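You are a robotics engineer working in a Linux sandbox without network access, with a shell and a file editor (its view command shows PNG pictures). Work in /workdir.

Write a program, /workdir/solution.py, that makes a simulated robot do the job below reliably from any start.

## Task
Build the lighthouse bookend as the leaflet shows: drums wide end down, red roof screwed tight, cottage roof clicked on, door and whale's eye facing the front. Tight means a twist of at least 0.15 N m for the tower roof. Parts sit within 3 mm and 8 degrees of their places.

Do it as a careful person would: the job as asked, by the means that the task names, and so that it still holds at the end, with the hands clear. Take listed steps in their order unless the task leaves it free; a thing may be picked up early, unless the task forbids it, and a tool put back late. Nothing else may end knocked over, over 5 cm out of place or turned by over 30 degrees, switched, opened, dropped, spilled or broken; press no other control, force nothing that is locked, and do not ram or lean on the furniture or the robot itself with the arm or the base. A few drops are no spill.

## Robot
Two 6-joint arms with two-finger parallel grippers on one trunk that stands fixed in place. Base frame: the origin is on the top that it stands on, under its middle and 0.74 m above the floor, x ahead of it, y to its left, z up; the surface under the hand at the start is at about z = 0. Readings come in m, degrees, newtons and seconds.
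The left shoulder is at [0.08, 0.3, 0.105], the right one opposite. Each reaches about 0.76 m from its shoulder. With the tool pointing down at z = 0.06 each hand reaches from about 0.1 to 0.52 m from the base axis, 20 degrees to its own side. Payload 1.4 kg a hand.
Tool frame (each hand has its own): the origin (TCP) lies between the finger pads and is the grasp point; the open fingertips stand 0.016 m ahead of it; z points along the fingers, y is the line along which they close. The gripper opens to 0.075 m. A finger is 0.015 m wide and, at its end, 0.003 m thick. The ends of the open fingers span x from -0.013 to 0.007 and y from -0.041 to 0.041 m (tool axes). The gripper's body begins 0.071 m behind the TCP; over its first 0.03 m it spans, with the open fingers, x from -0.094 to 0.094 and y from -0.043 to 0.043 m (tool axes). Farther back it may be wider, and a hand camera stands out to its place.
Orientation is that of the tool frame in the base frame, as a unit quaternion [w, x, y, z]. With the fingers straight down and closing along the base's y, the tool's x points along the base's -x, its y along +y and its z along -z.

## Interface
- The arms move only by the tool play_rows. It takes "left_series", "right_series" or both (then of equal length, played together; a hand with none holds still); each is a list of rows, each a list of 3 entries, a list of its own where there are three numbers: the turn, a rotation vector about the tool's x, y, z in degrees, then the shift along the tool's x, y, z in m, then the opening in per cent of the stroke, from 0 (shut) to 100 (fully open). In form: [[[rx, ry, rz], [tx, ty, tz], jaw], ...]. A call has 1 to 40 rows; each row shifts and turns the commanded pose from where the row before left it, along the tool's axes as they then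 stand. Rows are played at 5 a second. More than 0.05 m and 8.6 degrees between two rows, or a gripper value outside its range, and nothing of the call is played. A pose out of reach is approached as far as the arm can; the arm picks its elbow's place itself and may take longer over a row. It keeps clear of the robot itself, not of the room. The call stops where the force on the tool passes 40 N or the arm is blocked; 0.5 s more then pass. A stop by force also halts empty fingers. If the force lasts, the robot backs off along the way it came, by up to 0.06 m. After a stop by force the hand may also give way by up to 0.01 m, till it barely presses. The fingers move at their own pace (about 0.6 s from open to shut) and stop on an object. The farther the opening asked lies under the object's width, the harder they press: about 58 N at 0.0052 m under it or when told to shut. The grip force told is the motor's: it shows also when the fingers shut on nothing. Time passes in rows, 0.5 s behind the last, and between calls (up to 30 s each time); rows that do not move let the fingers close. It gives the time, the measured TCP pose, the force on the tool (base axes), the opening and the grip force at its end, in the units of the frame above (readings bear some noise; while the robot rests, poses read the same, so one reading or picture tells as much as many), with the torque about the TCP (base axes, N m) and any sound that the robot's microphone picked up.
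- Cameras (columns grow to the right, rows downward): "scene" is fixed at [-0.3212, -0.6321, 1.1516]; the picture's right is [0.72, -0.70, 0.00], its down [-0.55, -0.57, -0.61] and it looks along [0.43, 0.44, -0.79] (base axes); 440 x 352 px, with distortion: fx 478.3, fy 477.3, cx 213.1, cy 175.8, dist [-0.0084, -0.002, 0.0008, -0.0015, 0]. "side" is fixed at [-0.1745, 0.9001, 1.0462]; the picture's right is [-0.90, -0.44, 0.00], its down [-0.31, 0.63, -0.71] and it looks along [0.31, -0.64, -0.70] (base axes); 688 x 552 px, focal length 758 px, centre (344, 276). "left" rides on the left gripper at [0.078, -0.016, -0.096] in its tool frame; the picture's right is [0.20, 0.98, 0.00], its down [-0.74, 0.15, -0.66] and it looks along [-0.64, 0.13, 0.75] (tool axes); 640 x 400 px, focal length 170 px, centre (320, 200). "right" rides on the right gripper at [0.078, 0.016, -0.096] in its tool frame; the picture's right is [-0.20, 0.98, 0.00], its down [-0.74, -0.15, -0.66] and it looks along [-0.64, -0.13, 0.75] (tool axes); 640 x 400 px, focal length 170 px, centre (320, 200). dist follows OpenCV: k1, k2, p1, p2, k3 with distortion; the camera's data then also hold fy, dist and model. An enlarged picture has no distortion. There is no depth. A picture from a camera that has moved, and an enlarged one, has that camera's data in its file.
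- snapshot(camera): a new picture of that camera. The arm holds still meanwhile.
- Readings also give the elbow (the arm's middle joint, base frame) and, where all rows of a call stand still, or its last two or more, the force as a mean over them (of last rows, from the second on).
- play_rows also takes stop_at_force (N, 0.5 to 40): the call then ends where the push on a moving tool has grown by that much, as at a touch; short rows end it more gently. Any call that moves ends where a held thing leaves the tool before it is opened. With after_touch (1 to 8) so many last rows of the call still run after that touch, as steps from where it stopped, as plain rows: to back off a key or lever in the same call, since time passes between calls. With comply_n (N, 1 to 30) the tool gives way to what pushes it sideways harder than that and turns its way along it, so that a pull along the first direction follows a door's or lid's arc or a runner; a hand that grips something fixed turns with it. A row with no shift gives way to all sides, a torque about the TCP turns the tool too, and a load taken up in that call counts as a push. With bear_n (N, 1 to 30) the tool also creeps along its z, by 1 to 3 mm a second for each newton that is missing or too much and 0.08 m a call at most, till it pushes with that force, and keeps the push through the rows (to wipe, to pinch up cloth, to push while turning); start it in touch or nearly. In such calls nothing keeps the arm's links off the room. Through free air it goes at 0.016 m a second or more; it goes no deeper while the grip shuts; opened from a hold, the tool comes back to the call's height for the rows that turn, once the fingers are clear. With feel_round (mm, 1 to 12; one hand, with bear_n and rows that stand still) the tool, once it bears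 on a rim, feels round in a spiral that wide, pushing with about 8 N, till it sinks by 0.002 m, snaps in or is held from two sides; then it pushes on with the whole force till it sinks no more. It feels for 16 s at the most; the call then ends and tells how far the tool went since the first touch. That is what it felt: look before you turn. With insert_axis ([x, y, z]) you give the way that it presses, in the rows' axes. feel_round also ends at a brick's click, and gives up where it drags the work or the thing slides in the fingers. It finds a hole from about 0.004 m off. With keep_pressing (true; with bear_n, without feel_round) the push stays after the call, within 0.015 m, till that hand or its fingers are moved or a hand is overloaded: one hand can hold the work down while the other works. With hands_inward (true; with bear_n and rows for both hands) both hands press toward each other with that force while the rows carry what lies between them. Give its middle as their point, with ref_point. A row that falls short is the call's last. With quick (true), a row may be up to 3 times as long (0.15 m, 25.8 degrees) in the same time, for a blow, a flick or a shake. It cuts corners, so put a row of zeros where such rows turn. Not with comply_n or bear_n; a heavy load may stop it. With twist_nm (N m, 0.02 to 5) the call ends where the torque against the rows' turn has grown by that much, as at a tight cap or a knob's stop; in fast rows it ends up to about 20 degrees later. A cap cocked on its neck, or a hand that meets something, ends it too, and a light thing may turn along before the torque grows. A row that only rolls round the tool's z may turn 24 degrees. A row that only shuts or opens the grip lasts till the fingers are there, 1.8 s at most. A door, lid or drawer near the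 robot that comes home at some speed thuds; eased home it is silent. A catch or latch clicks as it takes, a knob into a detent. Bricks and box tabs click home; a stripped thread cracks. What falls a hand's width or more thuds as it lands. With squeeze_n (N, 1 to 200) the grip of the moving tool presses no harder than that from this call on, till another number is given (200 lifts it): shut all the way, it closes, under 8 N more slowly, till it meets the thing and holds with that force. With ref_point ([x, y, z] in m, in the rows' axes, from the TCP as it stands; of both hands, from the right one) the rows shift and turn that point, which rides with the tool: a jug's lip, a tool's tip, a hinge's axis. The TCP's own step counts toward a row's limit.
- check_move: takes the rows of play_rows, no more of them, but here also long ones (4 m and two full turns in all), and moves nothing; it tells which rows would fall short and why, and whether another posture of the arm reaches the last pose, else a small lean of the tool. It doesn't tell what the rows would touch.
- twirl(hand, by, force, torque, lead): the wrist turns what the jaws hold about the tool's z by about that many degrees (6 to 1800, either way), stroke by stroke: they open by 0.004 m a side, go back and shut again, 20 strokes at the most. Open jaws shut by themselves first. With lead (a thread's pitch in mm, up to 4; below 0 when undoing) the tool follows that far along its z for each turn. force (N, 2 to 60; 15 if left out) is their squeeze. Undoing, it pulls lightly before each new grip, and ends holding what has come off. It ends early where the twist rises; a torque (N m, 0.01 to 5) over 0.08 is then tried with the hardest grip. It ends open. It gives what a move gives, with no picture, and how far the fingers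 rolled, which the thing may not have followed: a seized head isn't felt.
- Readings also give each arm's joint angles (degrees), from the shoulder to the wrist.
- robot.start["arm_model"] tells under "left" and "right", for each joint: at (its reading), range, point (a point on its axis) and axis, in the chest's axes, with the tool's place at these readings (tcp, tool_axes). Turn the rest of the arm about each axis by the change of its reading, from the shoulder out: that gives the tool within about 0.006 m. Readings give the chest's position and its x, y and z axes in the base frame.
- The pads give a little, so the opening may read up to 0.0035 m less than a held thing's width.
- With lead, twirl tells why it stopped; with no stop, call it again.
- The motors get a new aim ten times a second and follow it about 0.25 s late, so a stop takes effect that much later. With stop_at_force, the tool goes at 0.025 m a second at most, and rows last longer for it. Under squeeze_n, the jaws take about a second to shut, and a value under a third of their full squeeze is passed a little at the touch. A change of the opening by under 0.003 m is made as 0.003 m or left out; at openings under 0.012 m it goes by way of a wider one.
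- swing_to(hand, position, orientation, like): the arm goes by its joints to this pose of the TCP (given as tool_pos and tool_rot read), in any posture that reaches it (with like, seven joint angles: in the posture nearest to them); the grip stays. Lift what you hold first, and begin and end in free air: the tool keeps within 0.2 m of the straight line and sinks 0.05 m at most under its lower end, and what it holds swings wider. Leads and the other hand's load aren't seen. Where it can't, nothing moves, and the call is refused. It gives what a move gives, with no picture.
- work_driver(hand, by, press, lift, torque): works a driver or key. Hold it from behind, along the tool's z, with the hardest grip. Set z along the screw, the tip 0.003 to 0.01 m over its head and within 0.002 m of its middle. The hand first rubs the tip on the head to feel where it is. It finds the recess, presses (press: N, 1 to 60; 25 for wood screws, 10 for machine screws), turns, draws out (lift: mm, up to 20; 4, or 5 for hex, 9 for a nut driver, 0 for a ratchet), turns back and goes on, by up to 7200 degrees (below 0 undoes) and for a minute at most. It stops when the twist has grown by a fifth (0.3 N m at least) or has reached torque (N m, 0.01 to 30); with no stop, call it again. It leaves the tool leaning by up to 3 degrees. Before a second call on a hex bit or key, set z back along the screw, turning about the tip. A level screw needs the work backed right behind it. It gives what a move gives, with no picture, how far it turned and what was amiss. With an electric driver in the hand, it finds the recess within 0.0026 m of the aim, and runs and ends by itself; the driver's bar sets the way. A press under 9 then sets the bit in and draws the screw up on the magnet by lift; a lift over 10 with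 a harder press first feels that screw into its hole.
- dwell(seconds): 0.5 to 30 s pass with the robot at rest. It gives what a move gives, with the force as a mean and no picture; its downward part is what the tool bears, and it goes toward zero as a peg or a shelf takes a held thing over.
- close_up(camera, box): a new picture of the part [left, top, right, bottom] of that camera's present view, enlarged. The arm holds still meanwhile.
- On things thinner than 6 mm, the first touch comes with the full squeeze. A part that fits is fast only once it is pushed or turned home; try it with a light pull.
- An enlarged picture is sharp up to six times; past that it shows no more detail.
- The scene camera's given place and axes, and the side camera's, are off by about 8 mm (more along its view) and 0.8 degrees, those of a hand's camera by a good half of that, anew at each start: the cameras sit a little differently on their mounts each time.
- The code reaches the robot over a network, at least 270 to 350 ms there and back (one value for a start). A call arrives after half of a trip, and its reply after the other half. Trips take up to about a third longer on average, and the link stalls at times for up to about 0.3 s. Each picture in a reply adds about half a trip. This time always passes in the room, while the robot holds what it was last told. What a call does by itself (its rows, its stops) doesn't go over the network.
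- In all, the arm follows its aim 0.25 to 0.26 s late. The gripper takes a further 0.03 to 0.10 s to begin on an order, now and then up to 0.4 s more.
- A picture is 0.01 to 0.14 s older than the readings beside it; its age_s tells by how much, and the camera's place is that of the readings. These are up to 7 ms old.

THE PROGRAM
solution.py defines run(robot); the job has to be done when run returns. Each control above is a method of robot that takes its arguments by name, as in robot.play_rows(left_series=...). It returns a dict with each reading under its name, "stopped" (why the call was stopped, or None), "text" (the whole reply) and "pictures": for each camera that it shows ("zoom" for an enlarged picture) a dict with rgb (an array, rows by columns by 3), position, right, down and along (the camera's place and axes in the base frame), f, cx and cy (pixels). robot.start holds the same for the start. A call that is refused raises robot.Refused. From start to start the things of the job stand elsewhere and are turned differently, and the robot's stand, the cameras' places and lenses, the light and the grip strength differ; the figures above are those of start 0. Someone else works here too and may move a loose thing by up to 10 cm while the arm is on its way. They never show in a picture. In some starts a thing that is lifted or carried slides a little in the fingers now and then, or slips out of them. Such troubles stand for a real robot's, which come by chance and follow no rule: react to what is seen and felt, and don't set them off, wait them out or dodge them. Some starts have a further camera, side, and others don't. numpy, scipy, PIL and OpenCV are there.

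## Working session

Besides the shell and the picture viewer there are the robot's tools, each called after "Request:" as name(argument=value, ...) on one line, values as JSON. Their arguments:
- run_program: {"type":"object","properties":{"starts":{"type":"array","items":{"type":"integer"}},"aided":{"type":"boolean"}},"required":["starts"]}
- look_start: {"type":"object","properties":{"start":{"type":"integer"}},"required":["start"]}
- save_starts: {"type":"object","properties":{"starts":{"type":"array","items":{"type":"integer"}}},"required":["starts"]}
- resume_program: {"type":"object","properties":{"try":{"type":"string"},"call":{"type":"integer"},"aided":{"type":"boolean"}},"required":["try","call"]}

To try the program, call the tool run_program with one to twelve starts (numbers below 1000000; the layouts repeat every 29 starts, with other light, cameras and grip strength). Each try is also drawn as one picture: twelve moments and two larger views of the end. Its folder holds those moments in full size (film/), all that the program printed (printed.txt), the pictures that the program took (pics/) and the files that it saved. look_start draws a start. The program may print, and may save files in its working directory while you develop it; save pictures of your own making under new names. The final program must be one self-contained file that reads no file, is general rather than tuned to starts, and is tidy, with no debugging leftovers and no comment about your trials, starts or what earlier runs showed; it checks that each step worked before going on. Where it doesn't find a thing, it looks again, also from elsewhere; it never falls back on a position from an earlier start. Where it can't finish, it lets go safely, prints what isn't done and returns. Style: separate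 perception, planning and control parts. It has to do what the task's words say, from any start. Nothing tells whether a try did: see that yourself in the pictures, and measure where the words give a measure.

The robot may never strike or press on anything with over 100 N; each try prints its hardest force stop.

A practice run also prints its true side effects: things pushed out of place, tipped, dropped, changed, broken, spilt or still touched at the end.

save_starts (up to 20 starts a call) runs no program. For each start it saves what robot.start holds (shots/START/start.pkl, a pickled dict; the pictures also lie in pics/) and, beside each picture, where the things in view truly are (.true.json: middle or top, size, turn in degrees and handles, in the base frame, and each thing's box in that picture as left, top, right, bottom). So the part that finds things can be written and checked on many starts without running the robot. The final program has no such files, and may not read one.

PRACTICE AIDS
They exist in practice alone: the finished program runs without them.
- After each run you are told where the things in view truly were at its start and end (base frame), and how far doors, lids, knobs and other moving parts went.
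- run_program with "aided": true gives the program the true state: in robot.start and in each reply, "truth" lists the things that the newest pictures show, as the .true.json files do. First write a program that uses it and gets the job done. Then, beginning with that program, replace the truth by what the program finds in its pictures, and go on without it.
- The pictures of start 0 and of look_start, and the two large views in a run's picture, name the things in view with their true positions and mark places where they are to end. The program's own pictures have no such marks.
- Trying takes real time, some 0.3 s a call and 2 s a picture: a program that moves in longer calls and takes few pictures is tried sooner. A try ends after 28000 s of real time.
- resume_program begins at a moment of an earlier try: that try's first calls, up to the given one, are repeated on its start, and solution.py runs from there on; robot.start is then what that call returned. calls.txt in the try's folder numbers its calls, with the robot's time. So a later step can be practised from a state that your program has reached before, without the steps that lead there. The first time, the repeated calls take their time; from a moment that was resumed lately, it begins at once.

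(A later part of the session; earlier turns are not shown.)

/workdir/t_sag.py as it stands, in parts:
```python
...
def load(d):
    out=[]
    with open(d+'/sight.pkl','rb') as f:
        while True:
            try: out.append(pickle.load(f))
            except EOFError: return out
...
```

View /workdir/tmp/t067.png

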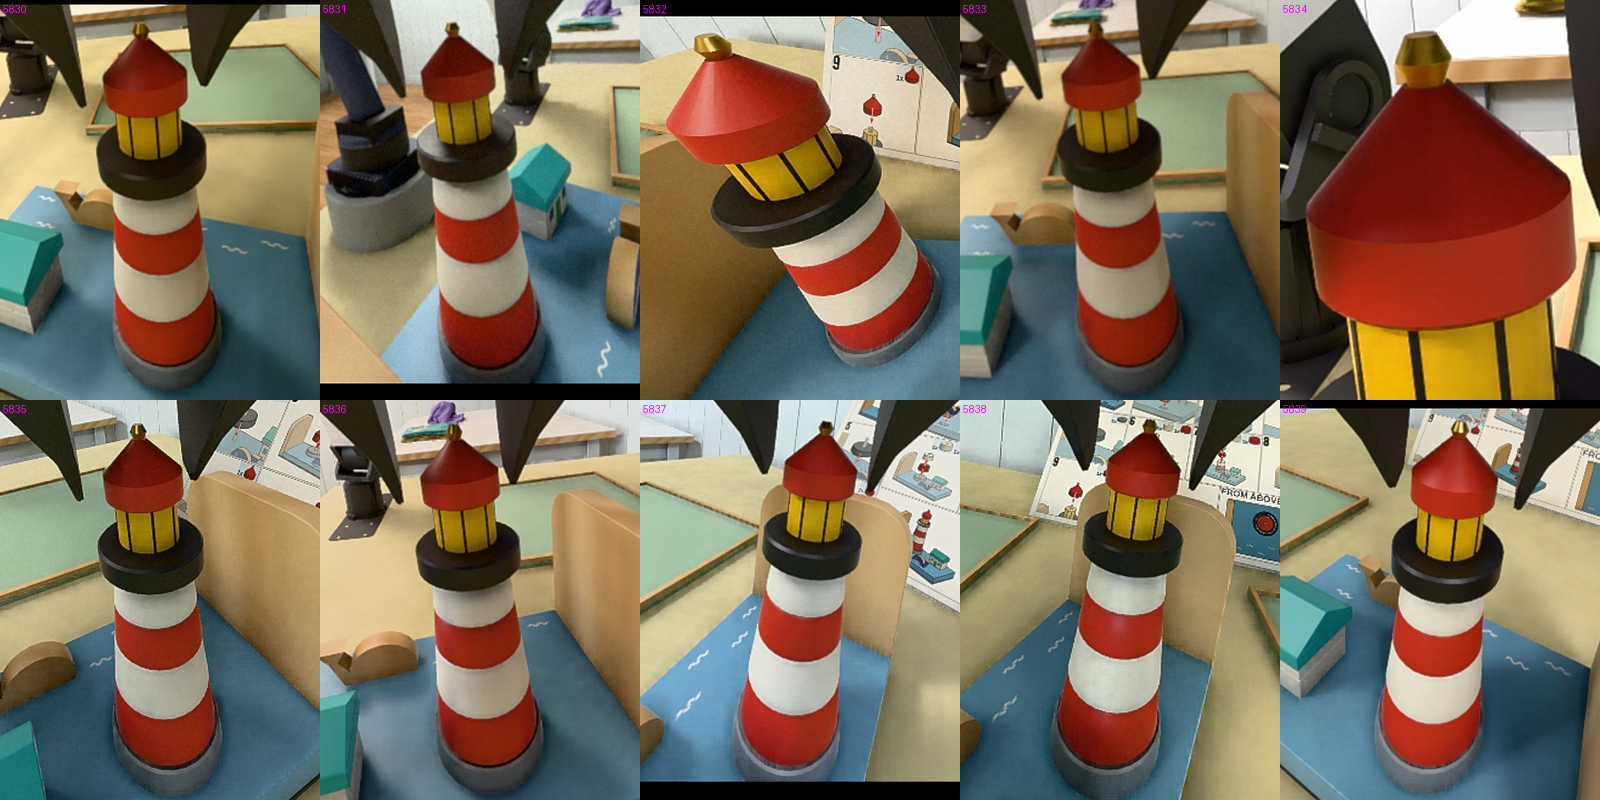

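View /workdir/tmp/t066.png

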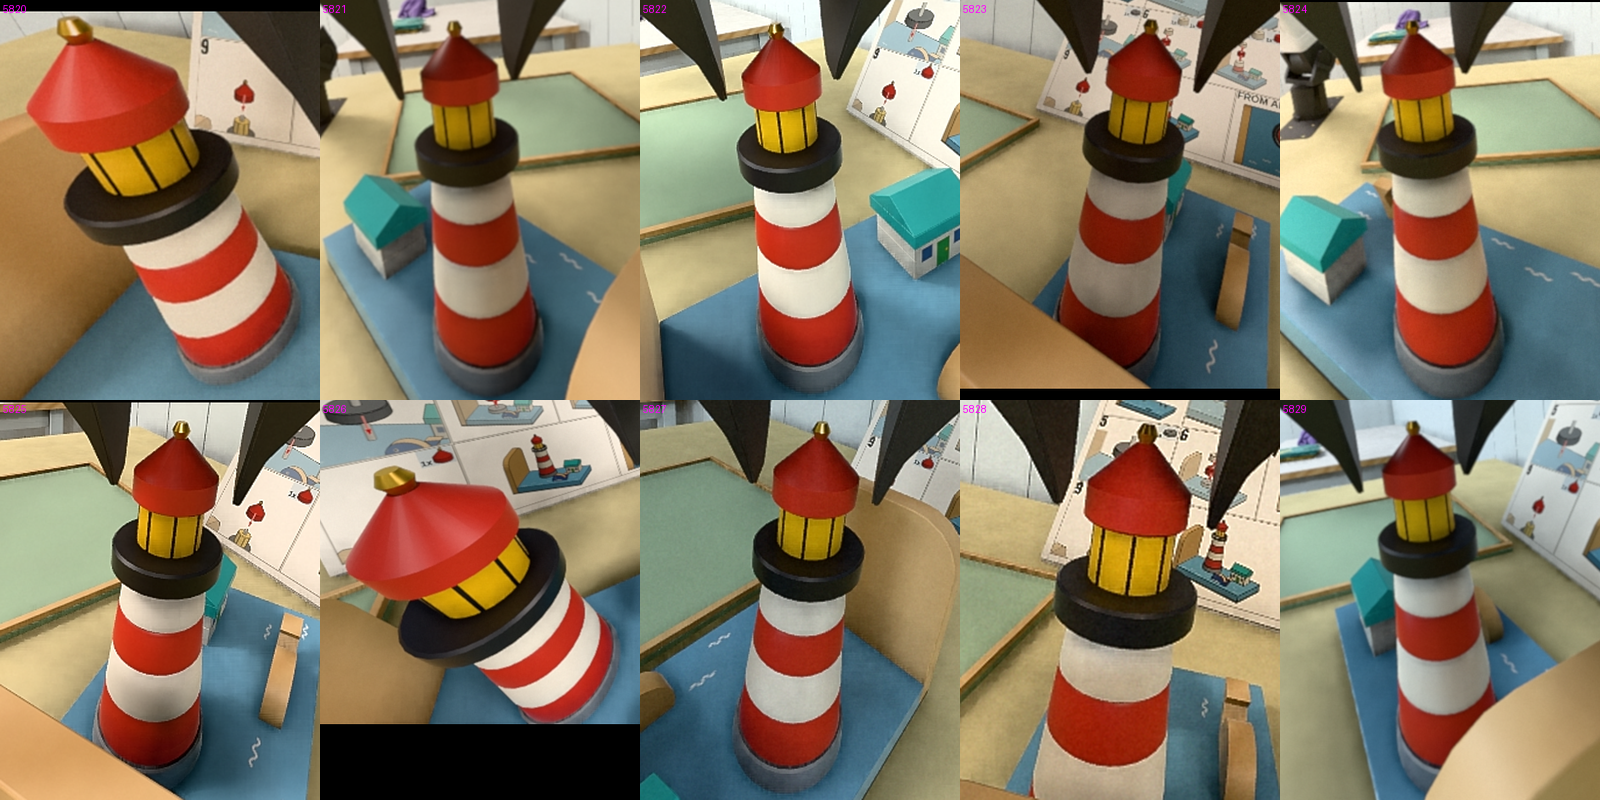

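View /workdir/tmp/t065.png

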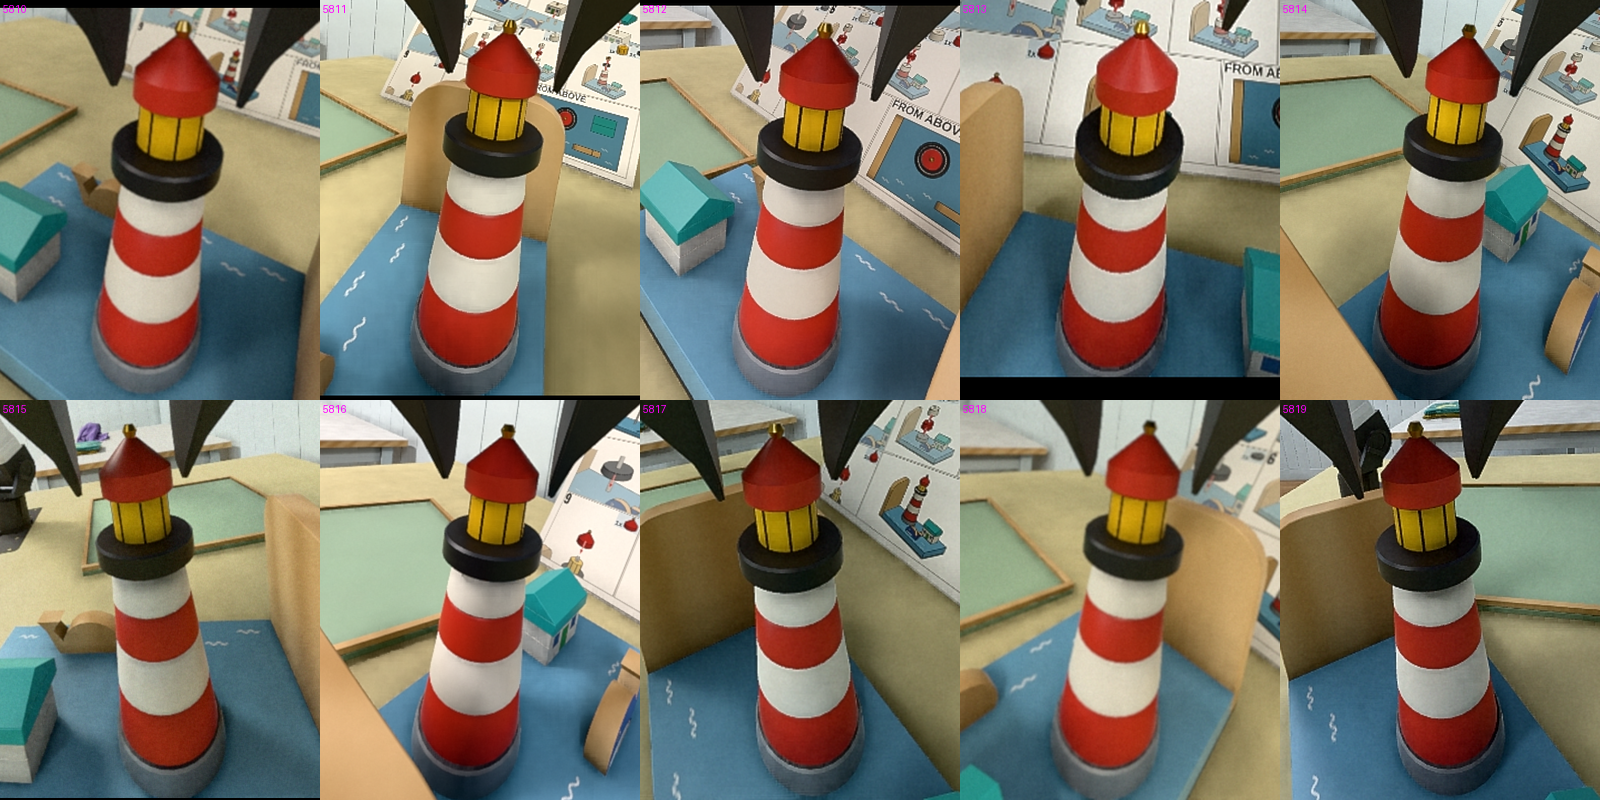

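```bash
cd /workdir && python - <<'E'
import glob
from PIL import Image
n=lambda f:int(f.split('/')[-1].split('_')[0])
W=Image.new('RGB',(1600,800))
for r,d in enumerate(('067_start5834','066_start5828')):
    for i,f in enumerate(sorted(glob.glob(f'runs/{d}/pics/*_zoom.png'),key=n)[-7:-3]):
        im=Image.open(f).convert('RGB'); w,h=im.size
        W.paste(im.crop(((w-h)//2,0,(w+h)//2,h)).resize((400,400),Image.LANCZOS).rotate(180),(i*400,r*400))
W.save('tmp/m.png')
E
md5sum solution.py runs/067_start5839/solution.py; python -m py_compile solution.py && echo compiles; grep -n "^import\|^from" solution.py; grep -n "open(\|pickle\|truth\|imwrite\|\.save(" solution.py; grep -n "print(" solution.py
```

```text
93307d98ddaee2ad5422cfc5d2f4e64c  solution.py
93307d98ddaee2ad5422cfc5d2f4e64c  runs/067_start5839/solution.py
compiles
6:from collections import Counter, namedtuple
7:from copy import copy
8:from functools import lru_cache
9:from heapq import heappop, heappush
10:from itertools import islice, product
11:from operator import itemgetter
13:import cv2
14:import numpy as np
15:from scipy.ndimage import binary_fill_holes, binary_opening, distance_transform_edt, gaussian_filter1d, label
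16:from scipy.spatial import ConvexHull, cKDTree
17:from scipy.spatial.transform import Rotation
2436:                print('Setback:', why)
2451:                    print('Setback:', why)
2461:        print('Stopped:', why)
2466:    print('Not done: ' + '; '.join(undone) if undone else 'The bookend is built.')
```

View /workdir/tmp/m.png

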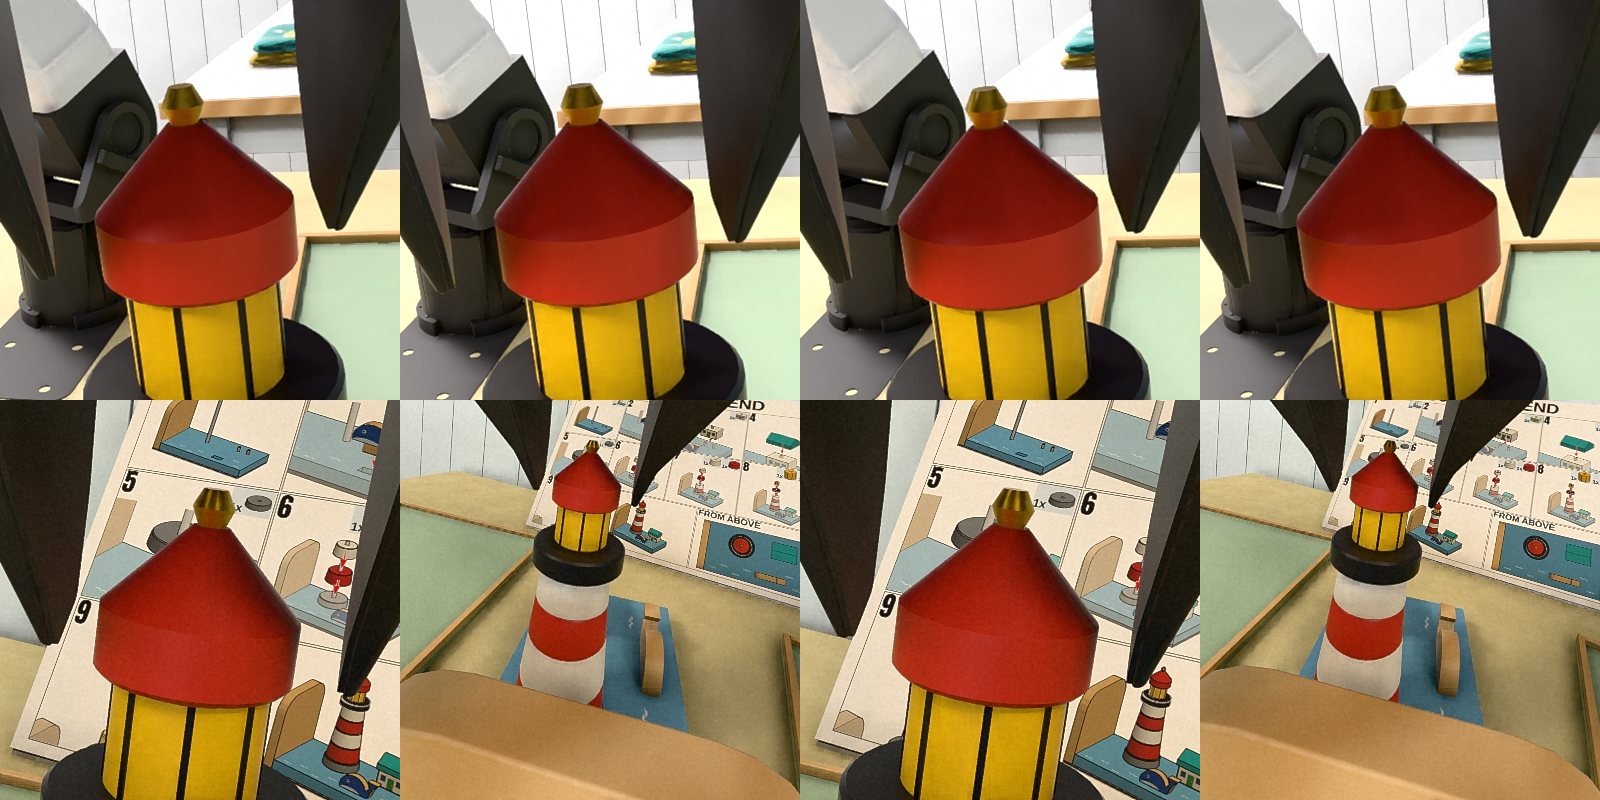

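```bash
cd /workdir && python - <<'E'
import glob, json
import numpy as np
from PIL import Image
n=lambda f:int(f.split('/')[-1].split('_')[0])
W=Image.new('RGB',(1600,800))
for r,(d,p) in enumerate((('067_start5834',(0.23,0.014,0.08)),('066_start5828',(0.258,0.188,0.07)))):
    c=[]
    fs=sorted(glob.glob(f'runs/{d}/pics/*.json'),key=n)
    for f in fs[int(len(fs)*.62):]:
        j=json.load(open(f))
        if 'f' not in j: continue
        v=np.array(p)-j['position']; z=v@j['along']
        if z<=0.03 or np.linalg.norm(v)>0.3: continue
        u,w=j['cx']+j['f']*(v@j['right'])/z, j['cy']+j['f']*(v@j['down'])/z
        im=Image.open(f[:-5]+'.png'); s=j['f']*0.06/z
        if s*.6<u<im.size[0]-s*.6 and s*.6<w<im.size[1]-s*.6: c.append((f,u,w,s))
    big=[x for x in c if x[3]>80] or c
    for i,k in enumerate(np.linspace(0,len(big)-1,4).astype(int)):
        f,u,w,s=big[k]
        W.paste(Image.open(f[:-5]+'.png').convert('RGB').crop((int(u-s),int(w-s),int(u+s),int(w+s))).resize((400,400),Image.LANCZOS).rotate(180),(i*400,r*400))
W.save('tmp/m.png')
E
```

```text
(no output)
```

View /workdir/tmp/m.png

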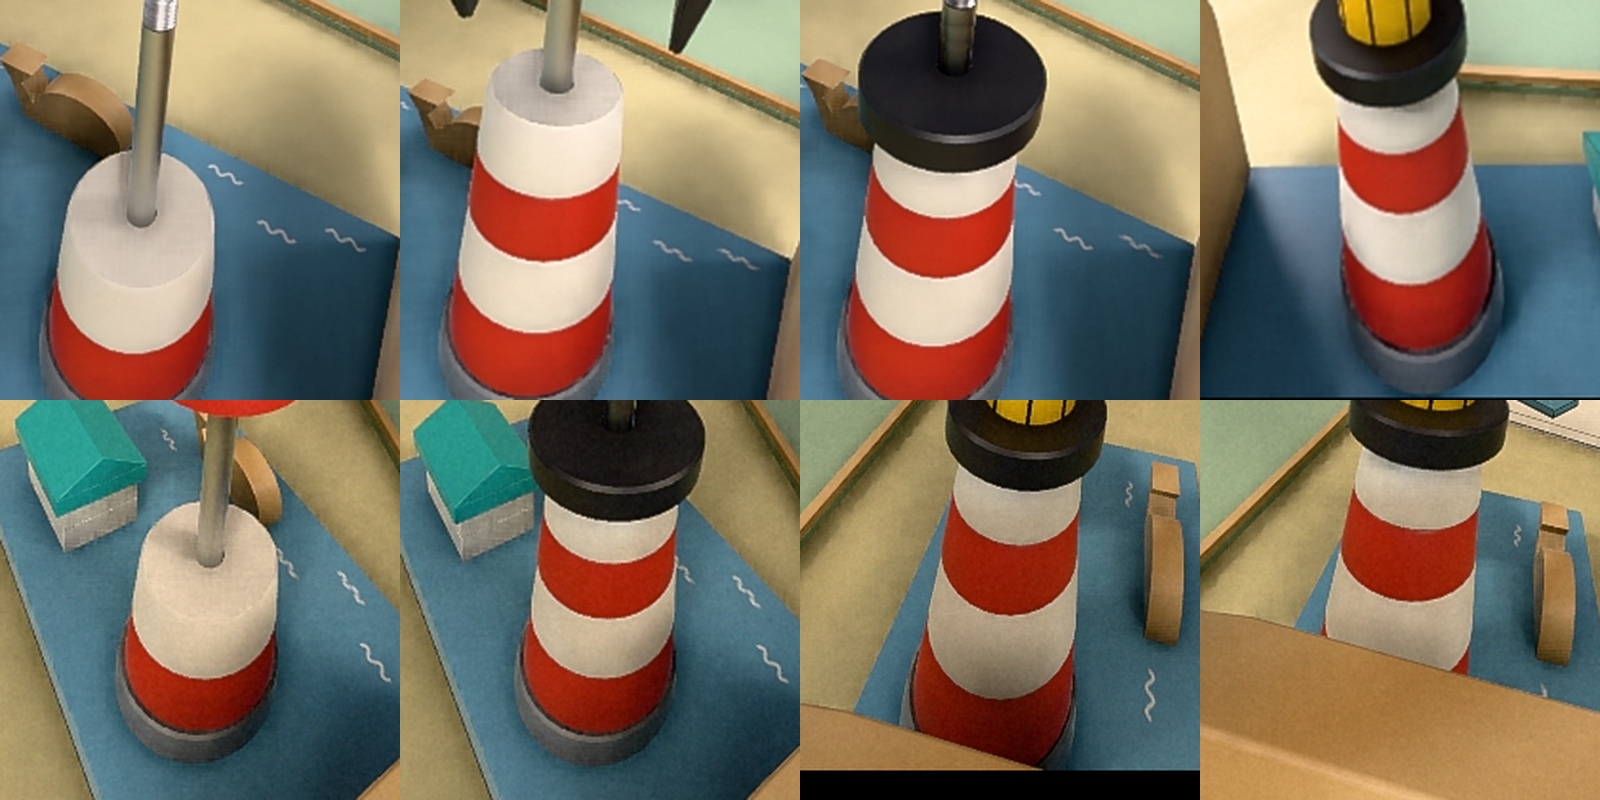

